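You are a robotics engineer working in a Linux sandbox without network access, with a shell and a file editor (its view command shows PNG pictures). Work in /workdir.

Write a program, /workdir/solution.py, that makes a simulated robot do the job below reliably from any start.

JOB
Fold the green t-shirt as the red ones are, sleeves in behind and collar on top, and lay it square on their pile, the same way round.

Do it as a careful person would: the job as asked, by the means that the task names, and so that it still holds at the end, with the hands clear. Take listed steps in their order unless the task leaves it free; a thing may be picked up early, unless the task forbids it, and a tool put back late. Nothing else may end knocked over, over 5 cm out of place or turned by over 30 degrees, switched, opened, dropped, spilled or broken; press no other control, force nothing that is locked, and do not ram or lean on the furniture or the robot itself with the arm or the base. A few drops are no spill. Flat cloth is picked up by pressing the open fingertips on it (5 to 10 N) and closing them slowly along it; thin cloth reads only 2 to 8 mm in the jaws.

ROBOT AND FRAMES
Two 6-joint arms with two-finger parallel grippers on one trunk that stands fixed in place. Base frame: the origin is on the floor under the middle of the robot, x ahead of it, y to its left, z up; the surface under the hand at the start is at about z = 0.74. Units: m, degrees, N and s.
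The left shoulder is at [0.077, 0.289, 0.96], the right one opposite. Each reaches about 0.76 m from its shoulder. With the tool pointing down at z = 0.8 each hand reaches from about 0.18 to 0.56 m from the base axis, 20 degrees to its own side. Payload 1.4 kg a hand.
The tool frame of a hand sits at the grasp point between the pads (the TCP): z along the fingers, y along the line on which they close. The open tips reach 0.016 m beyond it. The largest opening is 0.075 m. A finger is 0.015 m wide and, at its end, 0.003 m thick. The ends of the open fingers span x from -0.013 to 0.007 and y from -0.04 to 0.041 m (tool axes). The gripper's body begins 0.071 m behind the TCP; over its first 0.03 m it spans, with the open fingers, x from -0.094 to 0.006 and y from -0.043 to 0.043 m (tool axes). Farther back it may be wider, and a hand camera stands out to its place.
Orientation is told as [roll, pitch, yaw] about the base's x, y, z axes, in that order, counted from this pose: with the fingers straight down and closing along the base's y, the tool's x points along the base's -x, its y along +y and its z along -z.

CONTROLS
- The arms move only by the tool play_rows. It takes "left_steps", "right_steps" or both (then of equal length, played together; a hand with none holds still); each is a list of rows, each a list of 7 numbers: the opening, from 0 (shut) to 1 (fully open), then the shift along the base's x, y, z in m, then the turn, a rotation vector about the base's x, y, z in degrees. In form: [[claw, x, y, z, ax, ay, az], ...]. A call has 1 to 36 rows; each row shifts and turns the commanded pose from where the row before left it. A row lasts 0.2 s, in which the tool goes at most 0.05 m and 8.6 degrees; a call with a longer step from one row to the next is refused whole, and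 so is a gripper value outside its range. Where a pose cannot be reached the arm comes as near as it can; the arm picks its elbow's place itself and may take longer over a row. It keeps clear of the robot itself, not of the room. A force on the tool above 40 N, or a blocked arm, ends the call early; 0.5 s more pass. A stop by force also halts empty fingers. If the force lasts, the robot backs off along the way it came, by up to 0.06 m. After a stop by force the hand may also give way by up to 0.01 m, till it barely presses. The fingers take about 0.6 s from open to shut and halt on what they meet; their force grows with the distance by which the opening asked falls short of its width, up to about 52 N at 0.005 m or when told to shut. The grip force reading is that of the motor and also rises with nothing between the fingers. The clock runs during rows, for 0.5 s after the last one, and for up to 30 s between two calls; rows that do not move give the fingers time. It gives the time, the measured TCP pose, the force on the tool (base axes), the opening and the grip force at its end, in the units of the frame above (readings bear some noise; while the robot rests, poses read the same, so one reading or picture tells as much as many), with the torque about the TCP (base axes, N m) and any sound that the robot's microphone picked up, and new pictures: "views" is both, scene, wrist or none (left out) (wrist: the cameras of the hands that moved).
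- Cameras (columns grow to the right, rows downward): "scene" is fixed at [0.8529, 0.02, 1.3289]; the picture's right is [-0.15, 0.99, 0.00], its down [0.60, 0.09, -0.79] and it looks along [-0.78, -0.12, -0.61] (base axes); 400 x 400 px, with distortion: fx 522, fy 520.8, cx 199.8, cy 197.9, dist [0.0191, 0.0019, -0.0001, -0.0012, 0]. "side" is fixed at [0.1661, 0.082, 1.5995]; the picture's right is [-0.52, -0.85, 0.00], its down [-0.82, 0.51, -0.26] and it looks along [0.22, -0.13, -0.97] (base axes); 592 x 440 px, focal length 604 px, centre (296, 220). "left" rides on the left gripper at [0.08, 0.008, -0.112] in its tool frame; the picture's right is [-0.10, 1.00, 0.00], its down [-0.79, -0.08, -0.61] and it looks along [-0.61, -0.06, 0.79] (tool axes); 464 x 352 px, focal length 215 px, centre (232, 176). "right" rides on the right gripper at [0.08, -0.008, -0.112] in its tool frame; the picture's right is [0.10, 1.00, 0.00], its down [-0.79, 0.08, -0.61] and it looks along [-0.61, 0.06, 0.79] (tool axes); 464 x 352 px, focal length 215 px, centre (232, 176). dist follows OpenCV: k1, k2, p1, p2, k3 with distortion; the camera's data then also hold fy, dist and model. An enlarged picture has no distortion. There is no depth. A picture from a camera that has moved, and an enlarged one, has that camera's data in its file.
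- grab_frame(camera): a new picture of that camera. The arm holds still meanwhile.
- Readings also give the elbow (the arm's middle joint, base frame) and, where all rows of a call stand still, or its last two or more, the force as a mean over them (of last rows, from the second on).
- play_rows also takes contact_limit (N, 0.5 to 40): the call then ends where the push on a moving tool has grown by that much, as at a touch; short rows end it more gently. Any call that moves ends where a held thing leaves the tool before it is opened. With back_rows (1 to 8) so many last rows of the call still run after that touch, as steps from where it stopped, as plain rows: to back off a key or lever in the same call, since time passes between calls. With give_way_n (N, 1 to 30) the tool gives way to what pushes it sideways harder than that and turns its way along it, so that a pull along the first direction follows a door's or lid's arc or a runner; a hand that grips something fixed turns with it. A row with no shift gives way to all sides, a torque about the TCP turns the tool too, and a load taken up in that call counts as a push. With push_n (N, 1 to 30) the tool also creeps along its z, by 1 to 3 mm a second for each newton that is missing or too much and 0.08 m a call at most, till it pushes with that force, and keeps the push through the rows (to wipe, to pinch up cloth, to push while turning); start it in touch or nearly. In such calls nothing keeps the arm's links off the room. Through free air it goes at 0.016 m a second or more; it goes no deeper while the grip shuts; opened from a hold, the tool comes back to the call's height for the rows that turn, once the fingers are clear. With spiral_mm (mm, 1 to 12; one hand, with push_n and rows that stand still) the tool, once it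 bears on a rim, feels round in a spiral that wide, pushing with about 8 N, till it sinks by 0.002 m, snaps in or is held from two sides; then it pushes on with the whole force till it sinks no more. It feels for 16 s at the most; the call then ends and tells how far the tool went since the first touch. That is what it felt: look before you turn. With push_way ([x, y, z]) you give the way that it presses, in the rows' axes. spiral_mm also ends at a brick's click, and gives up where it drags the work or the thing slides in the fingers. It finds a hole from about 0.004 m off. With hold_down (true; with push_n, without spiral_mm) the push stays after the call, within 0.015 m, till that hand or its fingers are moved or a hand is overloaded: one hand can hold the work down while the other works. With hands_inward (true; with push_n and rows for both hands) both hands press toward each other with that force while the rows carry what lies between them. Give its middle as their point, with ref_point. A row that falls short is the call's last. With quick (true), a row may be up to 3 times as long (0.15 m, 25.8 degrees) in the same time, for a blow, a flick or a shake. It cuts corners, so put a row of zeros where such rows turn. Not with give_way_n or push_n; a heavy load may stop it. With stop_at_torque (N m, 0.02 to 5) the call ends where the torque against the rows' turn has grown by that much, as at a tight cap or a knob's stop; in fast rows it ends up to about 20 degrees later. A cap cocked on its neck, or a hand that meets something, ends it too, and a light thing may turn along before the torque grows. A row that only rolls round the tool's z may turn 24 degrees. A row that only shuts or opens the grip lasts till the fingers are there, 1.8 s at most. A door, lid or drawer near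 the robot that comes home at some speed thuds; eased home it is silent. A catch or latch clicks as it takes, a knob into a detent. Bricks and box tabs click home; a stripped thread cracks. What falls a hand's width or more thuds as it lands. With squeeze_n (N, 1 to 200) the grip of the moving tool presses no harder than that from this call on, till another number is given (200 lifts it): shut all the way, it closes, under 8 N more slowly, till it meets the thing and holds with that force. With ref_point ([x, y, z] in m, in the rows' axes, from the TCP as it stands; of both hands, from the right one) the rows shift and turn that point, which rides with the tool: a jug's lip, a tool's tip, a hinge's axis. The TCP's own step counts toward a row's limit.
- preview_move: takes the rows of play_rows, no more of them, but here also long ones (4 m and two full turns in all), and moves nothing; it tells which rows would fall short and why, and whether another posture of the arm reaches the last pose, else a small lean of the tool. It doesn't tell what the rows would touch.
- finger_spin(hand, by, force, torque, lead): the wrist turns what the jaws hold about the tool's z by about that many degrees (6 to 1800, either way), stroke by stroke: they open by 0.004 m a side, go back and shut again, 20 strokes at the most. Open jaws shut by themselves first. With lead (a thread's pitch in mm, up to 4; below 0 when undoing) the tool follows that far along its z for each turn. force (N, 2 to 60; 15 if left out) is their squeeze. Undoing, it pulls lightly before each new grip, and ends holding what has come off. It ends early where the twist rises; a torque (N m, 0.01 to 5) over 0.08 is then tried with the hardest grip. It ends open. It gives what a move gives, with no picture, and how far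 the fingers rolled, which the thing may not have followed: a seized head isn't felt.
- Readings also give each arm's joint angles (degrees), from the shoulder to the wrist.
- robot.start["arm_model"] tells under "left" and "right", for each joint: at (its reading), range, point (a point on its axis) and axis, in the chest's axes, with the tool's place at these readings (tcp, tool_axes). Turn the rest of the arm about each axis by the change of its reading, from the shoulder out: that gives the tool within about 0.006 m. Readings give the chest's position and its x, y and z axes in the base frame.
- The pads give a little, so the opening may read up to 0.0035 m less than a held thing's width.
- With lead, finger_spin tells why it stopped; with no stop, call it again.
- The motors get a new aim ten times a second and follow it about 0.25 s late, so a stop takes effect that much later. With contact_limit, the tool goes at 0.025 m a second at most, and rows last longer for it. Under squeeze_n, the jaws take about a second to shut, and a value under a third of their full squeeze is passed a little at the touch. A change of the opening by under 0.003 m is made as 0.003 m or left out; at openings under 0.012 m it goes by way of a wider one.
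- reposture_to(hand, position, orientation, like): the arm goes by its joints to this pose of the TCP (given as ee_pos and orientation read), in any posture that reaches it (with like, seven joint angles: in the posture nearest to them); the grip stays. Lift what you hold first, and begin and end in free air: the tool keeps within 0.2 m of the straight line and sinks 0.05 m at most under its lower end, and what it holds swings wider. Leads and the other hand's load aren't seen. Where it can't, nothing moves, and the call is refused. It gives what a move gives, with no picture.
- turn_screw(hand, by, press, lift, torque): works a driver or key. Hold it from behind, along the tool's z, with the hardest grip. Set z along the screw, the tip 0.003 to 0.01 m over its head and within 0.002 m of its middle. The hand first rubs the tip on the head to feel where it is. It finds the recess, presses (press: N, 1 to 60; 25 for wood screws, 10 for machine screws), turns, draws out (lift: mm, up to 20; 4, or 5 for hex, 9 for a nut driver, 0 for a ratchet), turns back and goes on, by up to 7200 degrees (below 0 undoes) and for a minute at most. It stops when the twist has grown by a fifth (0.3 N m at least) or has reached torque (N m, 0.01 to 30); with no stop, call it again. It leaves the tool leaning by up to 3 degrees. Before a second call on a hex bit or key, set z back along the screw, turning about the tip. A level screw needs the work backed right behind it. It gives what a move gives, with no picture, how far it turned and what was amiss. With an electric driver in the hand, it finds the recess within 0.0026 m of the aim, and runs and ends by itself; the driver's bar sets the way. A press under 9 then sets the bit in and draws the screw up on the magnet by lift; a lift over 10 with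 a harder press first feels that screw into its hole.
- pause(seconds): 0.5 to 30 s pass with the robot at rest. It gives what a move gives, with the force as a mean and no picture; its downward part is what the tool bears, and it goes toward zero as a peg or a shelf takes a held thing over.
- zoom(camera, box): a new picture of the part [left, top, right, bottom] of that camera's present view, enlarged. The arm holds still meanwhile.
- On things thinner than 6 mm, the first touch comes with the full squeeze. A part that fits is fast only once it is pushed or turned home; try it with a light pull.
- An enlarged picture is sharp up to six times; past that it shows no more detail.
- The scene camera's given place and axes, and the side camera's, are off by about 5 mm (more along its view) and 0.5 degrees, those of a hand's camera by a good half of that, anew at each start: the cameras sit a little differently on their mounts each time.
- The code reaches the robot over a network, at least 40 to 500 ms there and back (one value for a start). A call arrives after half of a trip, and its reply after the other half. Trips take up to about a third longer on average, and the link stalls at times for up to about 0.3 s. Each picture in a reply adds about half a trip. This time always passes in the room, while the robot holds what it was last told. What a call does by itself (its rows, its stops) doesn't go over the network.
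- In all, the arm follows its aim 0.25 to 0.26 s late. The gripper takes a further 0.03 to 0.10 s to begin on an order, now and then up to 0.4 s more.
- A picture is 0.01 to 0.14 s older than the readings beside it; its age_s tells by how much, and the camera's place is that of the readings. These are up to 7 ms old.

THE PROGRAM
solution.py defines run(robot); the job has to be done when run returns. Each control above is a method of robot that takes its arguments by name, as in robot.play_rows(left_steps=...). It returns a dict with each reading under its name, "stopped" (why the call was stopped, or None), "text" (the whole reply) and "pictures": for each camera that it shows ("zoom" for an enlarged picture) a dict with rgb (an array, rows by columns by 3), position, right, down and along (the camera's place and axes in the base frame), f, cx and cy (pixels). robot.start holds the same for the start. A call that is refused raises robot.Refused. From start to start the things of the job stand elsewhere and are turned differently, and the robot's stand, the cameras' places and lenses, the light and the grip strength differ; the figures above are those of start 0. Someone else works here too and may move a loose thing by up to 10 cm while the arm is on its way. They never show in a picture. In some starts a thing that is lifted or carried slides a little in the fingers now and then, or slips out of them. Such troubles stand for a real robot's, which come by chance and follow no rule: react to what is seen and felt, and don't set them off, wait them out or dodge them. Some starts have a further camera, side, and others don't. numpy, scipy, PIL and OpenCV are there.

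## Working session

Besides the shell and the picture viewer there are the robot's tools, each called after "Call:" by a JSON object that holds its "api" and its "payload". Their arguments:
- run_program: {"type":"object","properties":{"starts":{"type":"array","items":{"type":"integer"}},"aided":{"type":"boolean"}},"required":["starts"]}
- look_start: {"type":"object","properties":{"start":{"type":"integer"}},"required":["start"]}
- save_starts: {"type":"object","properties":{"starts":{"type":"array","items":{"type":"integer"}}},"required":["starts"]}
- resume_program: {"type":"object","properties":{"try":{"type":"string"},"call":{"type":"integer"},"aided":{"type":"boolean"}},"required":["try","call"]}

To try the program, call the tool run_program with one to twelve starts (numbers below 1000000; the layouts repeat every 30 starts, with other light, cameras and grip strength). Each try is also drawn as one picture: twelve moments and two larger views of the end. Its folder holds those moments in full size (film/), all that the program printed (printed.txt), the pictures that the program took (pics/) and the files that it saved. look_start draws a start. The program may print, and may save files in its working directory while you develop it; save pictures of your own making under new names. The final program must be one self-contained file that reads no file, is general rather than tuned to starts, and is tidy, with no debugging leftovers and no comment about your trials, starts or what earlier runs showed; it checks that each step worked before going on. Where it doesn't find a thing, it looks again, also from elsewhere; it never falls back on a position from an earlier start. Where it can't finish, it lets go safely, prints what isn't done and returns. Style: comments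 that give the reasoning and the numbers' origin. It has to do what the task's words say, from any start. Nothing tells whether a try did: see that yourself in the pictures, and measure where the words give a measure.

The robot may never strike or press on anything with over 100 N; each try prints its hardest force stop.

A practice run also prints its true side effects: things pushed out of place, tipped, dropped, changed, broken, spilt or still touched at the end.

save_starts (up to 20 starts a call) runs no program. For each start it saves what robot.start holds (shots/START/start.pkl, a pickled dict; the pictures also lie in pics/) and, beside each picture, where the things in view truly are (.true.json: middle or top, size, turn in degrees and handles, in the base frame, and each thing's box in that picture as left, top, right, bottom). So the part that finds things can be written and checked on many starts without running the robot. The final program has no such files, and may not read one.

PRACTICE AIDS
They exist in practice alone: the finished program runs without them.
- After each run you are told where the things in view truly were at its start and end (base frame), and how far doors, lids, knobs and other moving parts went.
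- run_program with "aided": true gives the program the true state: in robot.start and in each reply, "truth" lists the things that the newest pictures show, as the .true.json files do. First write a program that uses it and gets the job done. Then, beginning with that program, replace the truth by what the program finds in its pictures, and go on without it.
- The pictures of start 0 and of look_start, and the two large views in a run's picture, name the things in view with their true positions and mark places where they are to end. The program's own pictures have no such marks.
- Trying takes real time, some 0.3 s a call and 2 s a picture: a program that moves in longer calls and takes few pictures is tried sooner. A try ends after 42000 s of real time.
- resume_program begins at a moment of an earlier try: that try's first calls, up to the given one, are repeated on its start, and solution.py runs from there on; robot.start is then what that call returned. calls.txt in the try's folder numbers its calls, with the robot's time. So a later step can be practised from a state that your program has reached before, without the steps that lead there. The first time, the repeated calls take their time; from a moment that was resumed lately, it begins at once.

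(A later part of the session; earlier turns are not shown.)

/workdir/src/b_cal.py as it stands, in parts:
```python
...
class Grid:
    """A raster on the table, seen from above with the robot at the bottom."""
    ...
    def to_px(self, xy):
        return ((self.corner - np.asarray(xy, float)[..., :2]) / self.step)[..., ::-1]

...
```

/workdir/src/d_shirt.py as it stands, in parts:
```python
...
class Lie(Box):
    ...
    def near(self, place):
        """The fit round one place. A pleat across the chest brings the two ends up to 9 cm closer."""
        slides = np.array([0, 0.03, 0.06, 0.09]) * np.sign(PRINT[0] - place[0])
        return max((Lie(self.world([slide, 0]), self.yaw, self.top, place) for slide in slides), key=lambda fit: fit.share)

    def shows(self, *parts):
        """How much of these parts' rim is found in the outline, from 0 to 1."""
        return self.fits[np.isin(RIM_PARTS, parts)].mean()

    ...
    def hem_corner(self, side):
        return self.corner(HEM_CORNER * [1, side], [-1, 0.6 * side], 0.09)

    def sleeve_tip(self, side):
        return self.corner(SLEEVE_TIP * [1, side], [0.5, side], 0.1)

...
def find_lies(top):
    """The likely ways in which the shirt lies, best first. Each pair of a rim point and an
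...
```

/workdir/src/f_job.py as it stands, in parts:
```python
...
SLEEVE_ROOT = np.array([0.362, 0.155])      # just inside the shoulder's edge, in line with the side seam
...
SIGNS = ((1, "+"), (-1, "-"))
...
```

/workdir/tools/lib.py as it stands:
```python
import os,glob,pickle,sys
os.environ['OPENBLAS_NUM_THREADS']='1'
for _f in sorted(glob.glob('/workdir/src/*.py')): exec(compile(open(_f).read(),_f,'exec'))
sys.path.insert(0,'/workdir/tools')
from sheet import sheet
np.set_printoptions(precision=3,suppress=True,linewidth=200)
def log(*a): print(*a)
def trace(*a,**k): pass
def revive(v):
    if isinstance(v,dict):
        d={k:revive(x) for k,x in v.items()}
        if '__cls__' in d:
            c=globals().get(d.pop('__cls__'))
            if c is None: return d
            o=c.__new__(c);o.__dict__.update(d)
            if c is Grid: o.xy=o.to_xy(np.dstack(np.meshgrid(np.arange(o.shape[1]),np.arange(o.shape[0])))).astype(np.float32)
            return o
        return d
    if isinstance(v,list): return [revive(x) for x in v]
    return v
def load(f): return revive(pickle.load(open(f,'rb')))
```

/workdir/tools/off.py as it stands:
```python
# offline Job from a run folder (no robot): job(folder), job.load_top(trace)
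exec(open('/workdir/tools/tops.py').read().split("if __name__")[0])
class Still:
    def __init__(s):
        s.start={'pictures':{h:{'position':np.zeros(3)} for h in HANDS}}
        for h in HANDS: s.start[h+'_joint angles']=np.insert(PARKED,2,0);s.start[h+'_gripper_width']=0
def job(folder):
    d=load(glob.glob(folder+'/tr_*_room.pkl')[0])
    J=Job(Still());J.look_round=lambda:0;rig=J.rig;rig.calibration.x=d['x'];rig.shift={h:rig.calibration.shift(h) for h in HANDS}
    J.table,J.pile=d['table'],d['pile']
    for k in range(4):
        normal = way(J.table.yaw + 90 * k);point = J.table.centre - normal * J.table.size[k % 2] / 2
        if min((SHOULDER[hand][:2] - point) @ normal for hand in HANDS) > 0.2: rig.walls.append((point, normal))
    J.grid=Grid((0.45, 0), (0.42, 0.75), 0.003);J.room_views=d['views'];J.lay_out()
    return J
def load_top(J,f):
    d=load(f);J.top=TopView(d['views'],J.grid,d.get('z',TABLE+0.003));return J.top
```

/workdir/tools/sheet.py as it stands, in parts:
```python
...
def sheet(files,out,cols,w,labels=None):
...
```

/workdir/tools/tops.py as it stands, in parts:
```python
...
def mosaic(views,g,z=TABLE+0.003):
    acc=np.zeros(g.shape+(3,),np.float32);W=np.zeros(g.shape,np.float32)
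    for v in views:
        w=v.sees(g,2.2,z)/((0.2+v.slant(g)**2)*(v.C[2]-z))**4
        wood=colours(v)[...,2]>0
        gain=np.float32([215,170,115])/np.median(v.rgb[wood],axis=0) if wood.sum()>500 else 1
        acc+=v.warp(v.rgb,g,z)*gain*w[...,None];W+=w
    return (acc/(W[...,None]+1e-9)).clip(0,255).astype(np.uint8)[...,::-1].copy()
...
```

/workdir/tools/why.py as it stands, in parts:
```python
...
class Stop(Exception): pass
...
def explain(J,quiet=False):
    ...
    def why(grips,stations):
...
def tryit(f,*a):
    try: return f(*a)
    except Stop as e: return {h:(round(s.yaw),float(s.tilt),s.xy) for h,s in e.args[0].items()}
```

```bash
cd /workdir
cat > /tmp/t53.py <<'E'
exec(open('/workdir/tools/tops.py').read().split("if __name__")[0])
ims=[];names=[]
for s in sys.argv[2:]:
    fs=sorted(glob.glob(f'/workdir/runs/{sys.argv[1]}_start{s}/tr_*_after_strip.pkl'))
    if not fs: continue
    f=fs[0];d=load(f);o=d['outline'];c=np.array([o[:,0].mean(),o[:,1].min()+0.125]);g=Grid(c,(0.11,0.135),0.0006)
    im=mosaic(d['views'],g,d['z']+0.004).astype(float);m=np.median(im[...,1]);im=np.clip((im/m*0.55)**1.2*300,0,255).astype(np.uint8)
    for p in d['truth']['own_corners'][2:]: cv2.drawMarker(im,tuple(np.round(g.to_px(np.array(p[:2]))).astype(int).tolist()),(0,255,255),0,8,1)
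    ims.append(im);names.append(f"{s} z{d['truth']['top_z']}")
sheet(ims,'/workdir/v/a.png',4,375,names)
E
python3 /tmp/t53.py 023 62 66 67 68 74 75 77 79 83 86 87; for s in 62 66 67 68 74 75 77 79 83 86 87; do echo $s $(grep -h "# sleeve\|# near fold" runs/023_start$s/log.txt | head -3 | cut -c5-80) $(grep -h -A12 "# sleeve" runs/023_start$s/log.txt | grep pinched | head -1 | sed 's/.*right//' | cut -c1-120); done; python3 - <<'E'
import pickle,glob
for f in sorted(glob.glob('/workdir/runs/02[13]_start*/tr_*_after_pile.pkl')+glob.glob('/workdir/runs/023_start*/tr_*_after_nudge.pkl')):
    print(f[14:],pickle.load(open(f,'rb'))['truth']['top_z'])
E
```

```text
62 near fold -0.09 -0.089 rough 0.0029 print 0.0 sleeve True -69 -37 ': (array([ 0.591, -0.208, 0.743]), array([ 0.596, -0.207]), -54, 29.0, 0.0047)}
66 near fold -0.079 -0.094 rough 0.001 print 0.0 sleeve True -60 -53 ': (array([ 0.582, -0.132, 0.747]), array([ 0.584, -0.13 ]), -45, 28.0, 0.0038)}
67 near fold -0.079 -0.096 rough 0.0006 print 0.0 sleeve True -61 -52 near fold -0.02 -0.016 rough 0.0012 print 0.0 ': (array([ 0.574, -0.104, 0.744]), array([ 0.576, -0.1 ]), -46, 26.0, 0.0042)}
68 near fold -0.087 -0.096 rough 0.0012 print 0.0 sleeve True -62 -52 ': (array([ 0.589, -0.151, 0.745]), array([ 0.593, -0.148]), -47, 29.0, 0.0038)}
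74 near fold -0.087 -0.093 rough 0.0005 print 0.0 sleeve True -63 -50 ': (array([ 0.578, -0.142, 0.743]), array([ 0.583, -0.143]), -48, 30.0, 0.0038)}
75 near fold -0.077 -0.09 rough 0.0009 print 0.0 sleeve True -62 -51 ': (array([ 0.575, -0.083, 0.745]), array([ 0.579, -0.081]), -47, 34.0, 0.0043)}
77 near fold -0.081 -0.091 rough 0.0008 print 0.0 sleeve True -69 -36 ': (array([ 0.535, -0.128, 0.741]), array([ 0.54 , -0.124]), -69, 0.0, 0.0038)}
79 near fold -0.075 -0.09 rough 0.0009 print 0.0 sleeve True -60 -53 near fold -0.018 -0.029 rough 0.0015 print 0.0 ': (array([ 0.566, -0.103, 0.745]), array([ 0.57 , -0.098]), -45, 23.0, 0.0042)}
83 near fold -0.091 -0.092 rough 0.0007 print 0.0 sleeve True -63 -49 ': (array([ 0.57 , -0.196, 0.739]), array([ 0.567, -0.198]), 117, 0.0, 0.0044)}
86 near fold -0.07 -0.088 rough 0.0006 print 0.0 sleeve True -61 -50 ': (array([ 0.564, -0.112, 0.744]), array([ 0.563, -0.113]), -46, 16.0, 0.0044)}
87 near fold -0.082 -0.09 rough 0.0007 print 0.0 sleeve True -63 -52 ': (array([ 0.57 , -0.192, 0.736]), array([ 0.576, -0.191]), -63, 0.0, 0.0037)}
021_start1/tr_162_after_pile.pkl 0.839
021_start27/tr_173_after_pile.pkl 0.843
021_start33/tr_194_after_pile.pkl 0.828
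021_start34/tr_164_after_pile.pkl 0.823
021_start38/tr_159_after_pile.pkl 0.822
021_start39/tr_165_after_pile.pkl 0.818
021_start47/tr_167_after_pile.pkl 0.822
021_start48/tr_173_after_pile.pkl 0.82
021_start49/tr_170_after_pile.pkl 0.821
021_start5/tr_168_after_pile.pkl 0.818
021_start56/tr_162_after_pile.pkl 0.813
023_start62/tr_228_after_pile.pkl 0.825
023_start62/tr_241_after_nudge.pkl 0.825
023_start66/tr_251_after_pile.pkl 0.817
023_start68/tr_212_after_pile.pkl 0.814
023_start74/tr_221_after_pile.pkl 0.816
023_start74/tr_230_after_nudge.pkl 0.815
023_start75/tr_213_after_pile.pkl 0.823
023_start75/tr_225_after_nudge.pkl 0.821
023_start75/tr_233_after_nudge.pkl 0.82
023_start77/tr_216_after_pile.pkl 0.818
023_start77/tr_228_after_nudge.pkl 0.817
023_start83/tr_222_after_pile.pkl 0.823
023_start83/tr_231_after_nudge.pkl 0.817
023_start86/tr_225_after_pile.pkl 0.817
023_start87/tr_238_after_pile.pkl 0.823
023_start87/tr_250_after_nudge.pkl 0.822
```

View /workdir/v/a.png

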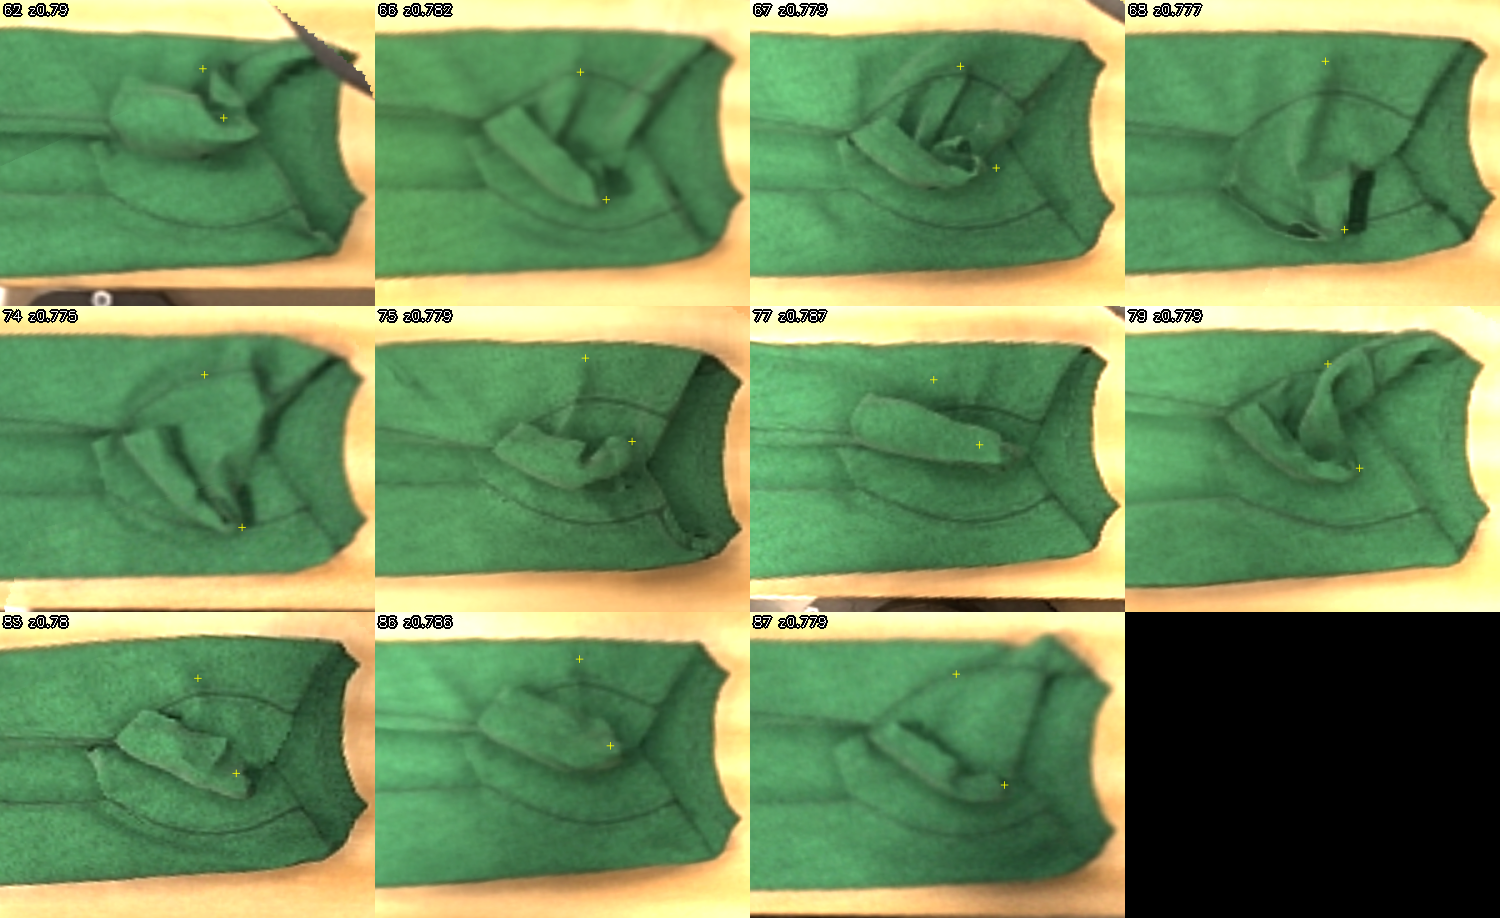

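```bash
cd /workdir; python3 - <<'E'
import glob,cv2,numpy as np
rows=[]
for cam in ('right','left','scene'):
    r=[]
    for s in (68,74,66,77,86):
        f=sorted(glob.glob(f'runs/023_start{s}/s_*_fold_{cam}.jpg'))[0];im=cv2.imread(f)
        if cam=='scene': im=im[180:400,110:400]
        elif cam=='right': im=im[20:240,90:380]
        im=cv2.resize(im,(300,228),interpolation=cv2.INTER_CUBIC);cv2.putText(im,f'{s} {cam}',(2,14),0,0.5,(255,255,255),1);r.append(im)
    rows.append(np.hstack(r))
cv2.imwrite('v/a.png',np.vstack(rows))
E
for s in 68 74 66 77 86; do grep -h "# folded" runs/023_start$s/log.txt | head -1 | cut -c1-220; done
```

```text
   # folded {'left': (array([0.409, 0.151, 0.756]), array([0.407, 0.153, 0.755]), 0.0041), 'right': (array([ 0.339, -0.164,  0.764]), array([ 0.332, -0.162,  0.765]), 0.0038)}
   # folded {'left': (array([0.406, 0.165, 0.758]), array([0.404, 0.165, 0.755]), 0.0042), 'right': (array([ 0.337, -0.155,  0.764]), array([ 0.329, -0.155,  0.765]), 0.0038)}
   # folded {'left': (array([0.409, 0.168, 0.757]), array([0.408, 0.171, 0.755]), 0.0032), 'right': (array([ 0.349, -0.147,  0.762]), array([ 0.341, -0.143,  0.765]), 0.0038)}
   # folded {'left': (array([0.402, 0.19 , 0.756]), array([0.402, 0.197, 0.755]), 0.003), 'right': (array([ 0.371, -0.137,  0.764]), array([ 0.368, -0.136,  0.765]), 0.0038)}
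   # folded {'left': (array([0.417, 0.192, 0.755]), array([0.415, 0.195, 0.755]), 0.0035), 'right': (array([ 0.37 , -0.132,  0.764]), array([ 0.362, -0.127,  0.765]), 0.0044)}
```

View /workdir/v/a.png

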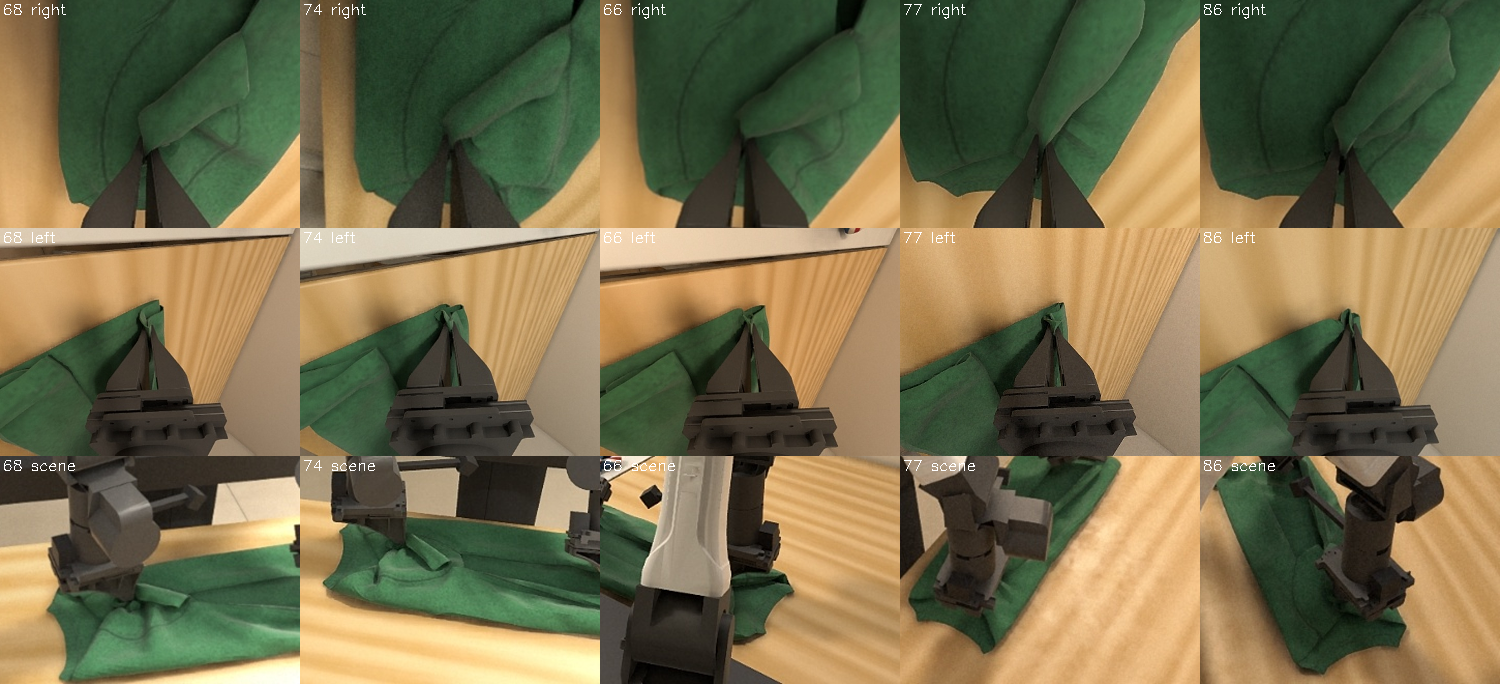

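```bash
cd /workdir; python3 tools/tops.py v/a.png 6 250 "runs/023_start82/tr_*_after_[sh]*.pkl" "runs/023_start79/tr_1[0-4]*_after_*.pkl" "runs/023_start66/tr_1[0-8]*_after_*.pkl" "runs/023_start87/tr_1[0-6]*_after_*.pkl"; grep "# " runs/023_start82/log.txt | grep -v "hover\|moving\|stretch\|reset" | cut -c1-200 | sed -n 4,70p; cat tools/why.py
```

```text
   # after_start 2 0.0316
   # lie 0.29 99 0.032
   # pinched {'right': (array([ 0.372, -0.145,  0.744]), array([ 0.37 , -0.147]), 67, 0.0, 0.003)}
   # trail 2 0.0383
   # pinched {'left': (array([0.483, 0.006, 0.741]), array([0.485, 0.007]), -127, 0.0, 0.0029)}
   # after_spread 2 0.059
   # lie 0.44 -43 0.059
   # side -0.72 [0.258 0.206] [0.539 0.04 ] 0.325
   # lane [0.27 0.  ] 0 0.48
   # pinched {'left': (array([0.268, 0.182, 0.743]), array([0.271, 0.187]), -46, 0.0, 0.0042), 'right': (array([0.545, 0.049, 0.746]), array([0.545, 0.048]), 37, 27.0, 0.0027)}
   # after_side 2 0.122
   # lie 0.72 -86 0.122
   # no plan {'left': array([0.274, 0.16 ]), 'right': array([0.529, 0.163])}
   # no plan {'left': array([0.529, 0.163]), 'right': array([0.274, 0.16 ])}
   # pinched {'right': (array([ 0.627, -0.07 ,  0.747]), array([ 0.627, -0.071]), -6, 37.0, 0.0046)}
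   # trail 2 0.0445
   # pinched {'left': (array([0.406, 0.068, 0.742]), array([0.408, 0.068]), -103, 0.0, 0.003)}
   # after_spread 2 0.0964
   # lie 0.77 -42 0.096
   # side 0.32 [0.261 0.229] [0.536 0.068] 0.325
   # lane [0.27 0.  ] 0 0.48
   # pinched {'left': (array([0.266, 0.205, 0.745]), array([0.27, 0.21]), -45, 0.0, 0.0035), 'right': (array([0.542, 0.078, 0.746]), array([0.544, 0.078]), 36, 35.0, 0.0027)}
   # after_side 2 0.1212
   # lie 0.67 -94 0.121
   # no plan {'left': array([0.285, 0.158]), 'right': array([0.557, 0.142])}
   # no plan {'left': array([0.557, 0.142]), 'right': array([0.285, 0.158])}
   # pinched {'right': (array([ 0.629, -0.049,  0.748]), array([ 0.629, -0.052]), 15, 37.0, 0.003)}
   # trail 2 0.0349
   # pinched {'left': (array([0.485, 0.004, 0.743]), array([0.489, 0.002]), -98, 6.0, 0.0067)}
   # after_spread 2 0.1034
   # lie 0.89 171 0.103
   # side 0.35 [0.571 0.101] [0.273 0.214] 0.325
   # no plan {'left': array([0.553, 0.09 ]), 'right': array([0.273, 0.214])}
   # lane [0.298 0.07 ] -7.0 0.48
   # pinched {'left': (array([0.55 , 0.09 , 0.739]), array([0.553, 0.09 ]), 80, 0.0, 0.0045), 'right': (array([ 0.507, -0.161,  0.742]), array([ 0.511, -0.161]), 80, 0.0, 0.004)}
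   # after_hem 2 0.1343
   # lie 1.17 -5 0.134
   # side -0.66 [ 0.264 -0.074] [ 0.566 -0.165] 0.325
   # lane [0.27 0.  ] 0 0.48
   # pinched {'left': (array([ 0.287, -0.065,  0.745]), array([ 0.287, -0.07 ]), -17, 0.0, 0.0046), 'right': (array([ 0.571, -0.162,  0.743]), array([ 0.568, -0.165]), -41, 14.0, 0.0029)}
   # END isn't folded and on the pile
# offline: why a plan fails.  J=job(folder); explain(J) patches J.plan/J.pinch
exec(open('/workdir/tools/off.py').read())
class Stop(Exception): pass
def stop(spots): raise Stop(spots)
def explain(J,quiet=False):
    J.misses=0;J.rig.block=J.pile,PILE_TOP;J.pinch=stop;plan=J.plan
    def why(grips,stations):
        r=plan(grips,stations)
        if r or quiet: return r
        out='   fail '
        ok={}
        for h,g in grips.items():
            sp=J.spots(h,g);out+=f'{h} {g.xy} depth {J.table.depth(g.xy):.3f} spots {len(sp)} '
            if sp:
                rt=J.route(sp[0],stations[h]);out+=''.join('X' if q is None else '.' for q in rt)+' '
                ok[h]=[(s,[s.above(HOVER),s.above(0),*J.route(s,stations[h])]) for s in sp[:14] if all(q is not None for q in J.route(s,stations[h]))]
        if len(ok)==2 and all(ok.values()):
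            gs=[([gap({'left':a,'right':b}) for a,b in zip(ra,rb)],sa.yaw,sb.yaw,sa.tilt,sb.tilt) for (sa,ra),(sb,rb) in itertools.product(ok['left'],ok['right'])]
            best=max(gs,key=lambda g:min(g[0]));out+=f'gaps {np.array(best[0])} {np.array(best[1:]).round()}'
        print(out)
    J.plan=why;return J
def tryit(f,*a):
    try: return f(*a)
    except Stop as e: return {h:(round(s.yaw),float(s.tilt),s.xy) for h,s in e.args[0].items()}
```

View /workdir/v/a.png

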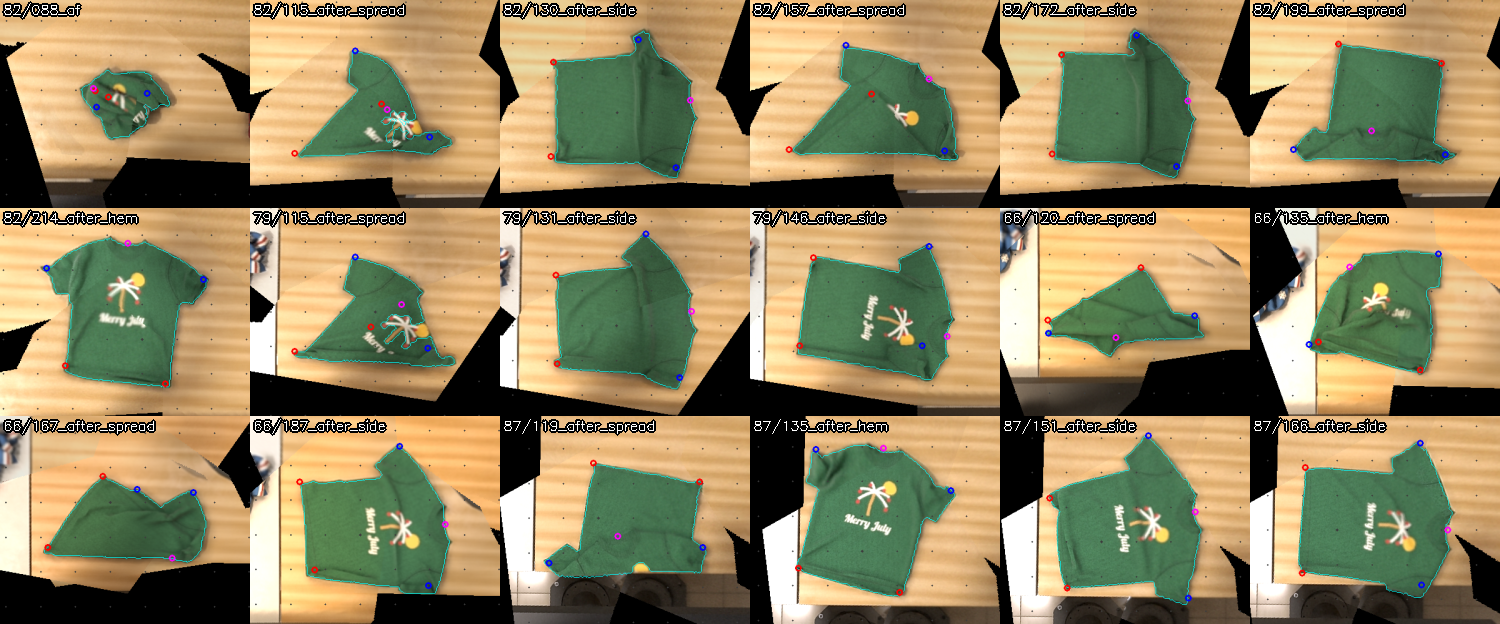

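```bash
cd /workdir; cat src/d_shirt.py; cat > /tmp/t54.py <<'E'
exec(open('/workdir/tools/why.py').read())
trace=lambda *a,**k:print('   #',*a)
for s,n in ((82,130),(82,172),(79,131)):
    fo=f'/workdir/runs/023_start{s}';J=explain(job(fo));top=load_top(J,f'{fo}/tr_{n}_after_side.pkl');lie=find_lies(top)[0]
    for side,sign in SIGNS:
        fit=lie.near(SLEEVE_ROOT*[1,side])
        print(s,n,side,'hem',lie.hem_corner(side),'tip',lie.sleeve_tip(side),fit.sleeve_tip(side),'share',round(fit.share,2),[(round(l.shows('sleeve'+sign),2),round(l.shows('shoulder'+sign,'neck'+sign),2)) for l in (lie,fit)],lie.shows('side'+sign))
    for last in ('side','hem'):
        J.history=[last];print(last,tryit(J.lay_by_side,lie))
E
python3 /tmp/t54.py
```

```text
# ---------------------------------------------------------------- the shirt's shape
# The flat shirt, as measured in top views: u runs from the hem to the collar, v to the side.

HEM_CORNER = np.array([0, 0.152])
ARMPIT = np.array([0.252, 0.155])
CUFF = np.array([0.25, 0.198])
SLEEVE_TIP = np.array([0.335, 0.236])
SHOULDER_SEAM = np.array([0.392, 0.13])
COLLAR_TIP = np.array([0.428, 0.048])
NECK = np.array([0.412, 0])
PRINT = np.array([0.25, 0])
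HALF_OUTLINE = [("hem", np.zeros(2)), ("side", HEM_CORNER), ("sleeve", ARMPIT), ("sleeve", CUFF), ("sleeve", SLEEVE_TIP),
                ("shoulder", SHOULDER_SEAM), ("neck", COLLAR_TIP), (None, NECK)]
FLAT = np.array([p for _, p in HALF_OUTLINE] + [p * [1, -1] for _, p in HALF_OUTLINE[-2:0:-1]])


def flat_rim():
    """Points 1 cm apart round the flat shirt, their outward normals and what they belong to."""
    points, normals, parts = [], [], []
    for side in (1, -1):
        for (part, a), (_, b) in zip(HALF_OUTLINE, HALF_OUTLINE[1:]):
            count = round(norm(b - a) / 0.01)
            points += [(a + (b - a) * (k + 0.5) / count) * [1, side] for k in range(count)]
            normals += [turned(unit(b - a), 90) * [1, side]] * count
            parts += [part + "+-"[side < 0]] * count
    return np.array(points), np.array(normals), np.array(parts)


RIM, RIM_NORMALS, RIM_PARTS = flat_rim()


class Lie(Box):
    """A way in which the flat shirt may lie, fitted to as much of an outline as it explains.
    With `about`, a place on the shirt, only the rim near that place counts."""

    def __init__(self, centre, yaw, top, about=None):
        super().__init__(centre, yaw, (0, 0))
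        self.top = top
        heed = np.ones(len(RIM)) if about is None else np.exp(-(norm(RIM - about) / 0.13)**2)
        for slack in (0.028, 0.021, 0.017, 0.014, 0.014, 0.014):
            rim, out = self.world(RIM), turned(RIM_NORMALS, self.yaw)
            apart = norm(rim[:, None] - top.rim) + 0.04 * (1 - out @ top.normals.T)
            self.fits = np.exp(-(apart.min(1) / slack)**2)
            pivot = heed @ rim / heed.sum()
            slopes = np.c_[out, (turned(rim - pivot, 90) * out).sum(1)]
            misses = ((top.rim[apart.argmin(1)] - rim) * out).sum(1)
            step = np.linalg.solve(slopes.T @ (slopes * (heed * self.fits)[:, None]) + np.diag([0.3, 0.3, 0.01]),
                                   slopes.T @ (misses * heed * self.fits))
            self.centre = pivot + step[:2] + turned(self.centre - pivot, math.degrees(step[2]))
            self.yaw = wrap(self.yaw + math.degrees(step[2]))
        self.share = heed @ self.fits / heed.sum()
        # The length of rim that is found, less a charge for cloth outside the shirt's shape.
        beyond = (top.shirt & (top.grid.fill(self.world(FLAT)) == 0)).sum() * top.grid.step**2
        self.merit = 0.01 * self.fits.sum() - 12 * beyond

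    def near(self, place):
        """The fit round one place. A pleat across the chest brings the two ends up to 9 cm closer."""
        slides = np.array([0, 0.03, 0.06, 0.09]) * np.sign(PRINT[0] - place[0])
        return max((Lie(self.world([slide, 0]), self.yaw, self.top, place) for slide in slides), key=lambda fit: fit.share)

    def shows(self, *parts):
        """How much of these parts' rim is found in the outline, from 0 to 1."""
        return self.fits[np.isin(RIM_PARTS, parts)].mean()

    def corner(self, place, outward, within):
        """The outline's outermost point near a corner of the shirt, or None."""
        rim = self.local(self.top.rim)
        near = np.flatnonzero(norm(rim - place) < within)
        return self.top.rim[near[(rim[near] @ outward).argmax()]] if len(near) else None

    def hem_corner(self, side):
        return self.corner(HEM_CORNER * [1, side], [-1, 0.6 * side], 0.09)

    def sleeve_tip(self, side):
        return self.corner(SLEEVE_TIP * [1, side], [0.5, side], 0.1)

    def print_shows(self):
        """The area of print on the chest."""
        return (np.abs(self.local(self.top.grid.xy[self.top.printed]) - PRINT) < 0.11).all(1).sum() * self.top.grid.step**2


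def find_lies(top):
    """The likely ways in which the shirt lies, best first. Each pair of a rim point and an
    outline point that face the same way votes for a place; the best are then refined."""
    points, normals = top.rim, top.normals
    corner, found = points.mean(0) - 0.6, []
    for yaw in range(0, 360, 6):
        i, j = np.nonzero(turned(RIM_NORMALS, yaw) @ normals.T > 0.94)
        cells = ((points[j] - turned(RIM[i], yaw) - corner) / 0.008).astype(int).clip(0, 149)
        votes = np.bincount(cells[:, 0] * 150 + cells[:, 1], minlength=150**2).reshape(150, 150)
        votes = cv2.GaussianBlur(votes.astype(np.float32), (0, 0), 1)
        found.append((votes.max(), corner + 0.008 * (np.array(divmod(votes.argmax(), 150)) + 0.5), yaw))
    peaks = [fit for k, fit in enumerate(found) if fit[0] >= max(found[k - 1][0], found[(k + 1) % 60][0])]
    lies = [Lie(centre, yaw, top) for _, centre, yaw in sorted(peaks, key=lambda fit: -fit[0])[:10]]
    return sorted(lies, key=lambda lie: -lie.merit)
82 130 1 hem [0.543 0.181] tip [ 0.635 -0.075] [ 0.635 -0.075] share 0.55 [(np.float64(0.21), np.float64(0.44)), (np.float64(0.45), np.float64(0.79))] 0.8279086416001243
82 130 -1 hem [0.261 0.176] tip [ 0.214 -0.166] [ 0.216 -0.17 ] share 0.79 [(np.float64(0.38), np.float64(0.86)), (np.float64(0.76), np.float64(0.78))] 0.7771618461900005
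   # side -0.7 [0.543 0.181] [ 0.614 -0.072] 0.325
   # lane [0.27 0.  ] 0 0.48
side {'left': (-74, 0.0, array([0.531, 0.164])), 'right': (-6, 32.0, array([ 0.614, -0.072]))}
   # side -0.7 [0.543 0.181] [ 0.614 -0.072] 0.325
   # lane [0.27 0.  ] 0 0.48
hem {'left': (-74, 0.0, array([0.531, 0.164])), 'right': (-6, 32.0, array([ 0.614, -0.072]))}
82 172 1 hem [0.569 0.159] tip [ 0.613 -0.089] [ 0.638 -0.055] share 0.61 [(np.float64(0.01), np.float64(0.0)), (np.float64(0.43), np.float64(0.93))] 0.7947885766262663
82 172 -1 hem [0.273 0.175] tip [ 0.217 -0.163] [ 0.219 -0.167] share 0.78 [(np.float64(0.04), np.float64(0.0)), (np.float64(0.79), np.float64(0.66))] 0.932288440354894
side False
   # side 0.32 [0.273 0.175] [ 0.237 -0.157] 0.325
   # lane [0.27 0.  ] 0 0.48
hem {'left': (-96, 0.0, array([0.286, 0.159])), 'right': (60, 0.0, array([ 0.237, -0.157]))}
79 131 1 hem [0.536 0.17 ] tip [ 0.659 -0.079] [ 0.659 -0.079] share 0.88 [(np.float64(0.74), np.float64(0.95)), (np.float64(0.81), np.float64(0.97))] 0.7144730143401964
79 131 -1 hem [0.286 0.174] tip [ 0.221 -0.174] [ 0.221 -0.174] share 0.79 [(np.float64(0.56), np.float64(0.78)), (np.float64(0.79), np.float64(0.65))] 0.32125776952715496
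   # side -0.96 [0.536 0.17 ] [ 0.589 -0.132] 0.335
   # lane [0.27 0.  ] 0 0.48
side {'left': (-80, 0.0, array([0.524, 0.152])), 'right': (38, 19.0, array([ 0.589, -0.132]))}
   # side -0.66 [0.536 0.17 ] [ 0.638 -0.08 ] 0.325
   # lane [0.27 0.  ] 0 0.48
hem {'left': (-68, 0.0, array([0.524, 0.152])), 'right': (2, 33.0, array([ 0.638, -0.08 ]))}
```

```bash
cd /workdir; for s in 62 66 67 68 74 75 77 79 83 86 87; do grep -A3 "# after_strip" runs/023_start$s/log.txt | grep "# box" | sed "s/^/$s/" | cut -c1-140; done; cat src/d_see.py | sed -n 60,172p
```

```text
62   # box [ 0.391 -0.086] -89.1 [0.421 0.17 ] out 0.012 in 0.011 creases 8.4
66   # box [ 0.358 -0.025] -88.0 [0.417 0.171] out 0.01 in 0.011 creases 8.3
67   # box [ 0.351 -0.002] -88.6 [0.422 0.171] out 0.011 in 0.01 creases 9.1
67   # box [0.355 0.   ] -89.2 [0.423 0.175] out 0.01 in 0.013 creases 15.2
67   # box [ 0.357 -0.006] -90.3 [0.415 0.183] out 0.01 in 0.021 creases 13.4
68   # box [ 0.357 -0.04 ] -87.7 [0.419 0.167] out 0.009 in 0.011 creases 1.9
74   # box [ 0.355 -0.029] -88.8 [0.422 0.17 ] out 0.008 in 0.013 creases 6.0
75   # box [0.347 0.027] -89.1 [0.412 0.164] out 0.007 in 0.011 creases 5.3
77   # box [ 0.345 -0.004] -88.0 [0.42  0.165] out 0.01 in 0.009 creases 1.5
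79   # box [ 0.353 -0.003] -87.5 [0.42  0.175] out 0.01 in 0.012 creases 10.6
83   # box [ 0.356 -0.086] -86.0 [0.416 0.165] out 0.01 in 0.009 creases 4.8
86   # box [ 0.352 -0.003] -86.7 [0.412 0.171] out 0.01 in 0.012 creases 1.2
87   # box [ 0.353 -0.079] -88.7 [0.415 0.175] out 0.009 in 0.013 creases 5.0
        self.printed = (cv2.erode(self.shirt.astype(np.uint8), disc(0.012 / grid.step)) > 0) & (self.white | self.wood)
        self.rim, self.normals = even_outline(self.outline) if self.area > 0.001 else np.zeros((2, 0, 2))

    def unseen(self):
        """Points just outside the shirt's outline that no picture shows."""
        beyond = self.rim + 0.012 * self.normals
        return beyond[~self.grid.look_up(self.seen, beyond)]

    def inward(self, tip):
        """The direction from a point of the outline into the cloth, and how much of the
        ground round that point is cloth: a half at an edge, a quarter at a corner."""
        cloth = self.grid.xy[self.shirt]
        near = cloth[norm(cloth - tip) < 0.045]
        return unit(near.mean(0) - tip), len(near) * self.grid.step**2 / (math.pi * 0.045**2)

    def creases(self, box):
        """The area of sharp dark lines inside the outline and the box, where one layer ends on another."""
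        grid = Grid((self.rim.min(0) + self.rim.max(0)) / 2, np.ptp(self.rim, axis=0).max() / 2, 0.001)
        view = max(self.views, key=lambda v: (v.sees(grid, 1.7, self.z) / ((0.2 + v.slant(grid)**2) * (v.C[2] - self.z))**2).mean())
        green = (view.warp(colours(view)[..., 0], grid, self.z) > 0.9) & view.sees(grid, 3, self.z)
        light = view.warp(chroma(view.rgb)[2], grid, self.z)
        dark = cv2.morphologyEx(np.where(green, light, np.median(light[green])), cv2.MORPH_BLACKHAT, disc(10)) > 0.3
        plain = cv2.erode(grid.fill(self.outline), disc(10), borderValue=0) & cv2.erode(green.astype(np.uint8), disc(3))
        return (dark * plain * grid.fill(box.corners())).sum() * grid.step**2

    def drift(self, view, xy):
        """How far from here a close view shows the cloth round xy, and what share
        of that neighbourhood still differs once this shift is allowed for."""
        near, wide = Grid(xy, 0.07, 0.002), Grid(xy, 0.11, 0.002)
        green, red, wood, _ = np.moveaxis(view.warp(colours(view), near, self.z), -1, 0)
        heed = view.sees(near, 2, self.z) * np.exp(-(norm(near.xy - xy) / 0.045)**2)
        heed = heed / (heed.sum() + 1)
        expected = cv2.GaussianBlur(self.grid.look_up(self.shirt, wide.xy).astype(np.float32), (0, 0), 1)
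        differs = (heed * green).sum() + cv2.matchTemplate(expected, np.float32(heed * (red + wood - green)), cv2.TM_CCORR)
        shifts = Grid((0, 0), 0.04, 0.002).to_xy(np.dstack(np.meshgrid(np.arange(41), np.arange(41)))) * -1
        best = np.unravel_index((differs + 0.8 * norm(shifts)).argmin(), differs.shape)
        return shifts[best], differs[best]


class Box:
    """A rectangle on the table; `size` is along `yaw` and across it."""

    def __init__(self, centre, yaw, size):
        self.centre, self.yaw, self.size = np.asarray(centre, float), yaw, np.asarray(size, float)

    def local(self, xy):
        return turned(np.asarray(xy)[..., :2] - self.centre, -self.yaw)

    def world(self, uv):
        return turned(uv, self.yaw) + self.centre

    def depth(self, xy):
        """How far inside the points lie; below 0 outside."""
        return (self.size / 2 - np.abs(self.local(xy))).min(-1)

    def corners(self):
        return self.world(np.array([[1, 1], [1, -1], [-1, -1], [-1, 1]]) * self.size / 2)


def area(box, step=0.06):
    """Points all over a Box."""
    u, v = (np.linspace(-side / 2, side / 2, int(side / step) + 2) for side in box.size)
    return box.world(np.dstack(np.meshgrid(u, v)).reshape(-1, 2))


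def best_run(values):
    """First and last-plus-one index of the stretch with the greatest sum, and that sum."""
    total = np.r_[0, np.cumsum(values)]
    gain = total - np.minimum.accumulate(total)
    end = int(gain.argmax())
    return int(total[:end + 1].argmin()), end, gain[end]


def find_table(views):
    """The rectangle on which nearly all views agree to see wood or cloth. The floor has
    a like colour, but lies lower, so that the views disagree about it."""
    grid = Grid((0.5, 0), 1.1, 0.008)
    votes, total = np.zeros(grid.shape, np.float32), np.zeros(grid.shape, np.float32)
    for view in views:
        seen = view.sees(grid, 3)
        votes += view.warp(colours(view)[..., :3].sum(2), grid) * seen
        total += seen
    score = cv2.morphologyEx(votes / (total + 0.01), cv2.MORPH_CLOSE, disc(3)) - 0.85
    middle, found = (np.array(grid.shape) - 1) / 2, []
    for yaw in range(-45, 45):
        upright = cv2.warpAffine(score, cv2.getRotationMatrix2D(middle, -yaw, 1), grid.shape, borderValue=-1)
        left, right, _ = best_run(np.maximum(upright, -0.03).sum(0))
        for _ in range(2):
            top, bottom, _ = best_run(upright[:, left:right].sum(1))
            left, right, gain = best_run(upright[top:bottom].sum(0))
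        centre = (middle - np.array([top + bottom - 1, left + right - 1]) / 2) * grid.step
        found.append((gain, yaw, centre, np.array([bottom - top, right - left]) * grid.step))
    _, yaw, centre, size = max(found, key=lambda fit: fit[0])
    return Box(grid.to_xy(middle) + turned(centre, yaw), yaw, size)


def find_pile(views, grid, z):
    """The red pile as a Box whose yaw points to the collars, or None."""
    top = TopView(views, grid, z, 2.5)
    mask, outline = patch(top.red, grid, 0.03)
    if mask.sum() * grid.step**2 < 0.02:
        return None
    _, size, angle = cv2.minAreaRect(outline.astype(np.float32))
    pile = Box(outline.mean(0), angle + 90 * (size[1] > size[0]), (0, 0))
    # The outermost hundredth on each side is left out, as rounded corners and fringes lie there.
    low, high = np.percentile(pile.local(grid.xy[mask]), [1, 99], axis=0)
    pile = Box(pile.world((low + high) / 2), pile.yaw, (high - low) / 0.98)
    # The print is on the chest, below the collar, and runs on round the fold.
    printed = pile.local(grid.xy[(pile.depth(grid.xy) > 0.012) & mask & ~top.red])
    if len(printed) and printed[:, 0].mean() > 0:
        pile.yaw += 180
    pile.yaw = wrap(pile.yaw)
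    return pile
```

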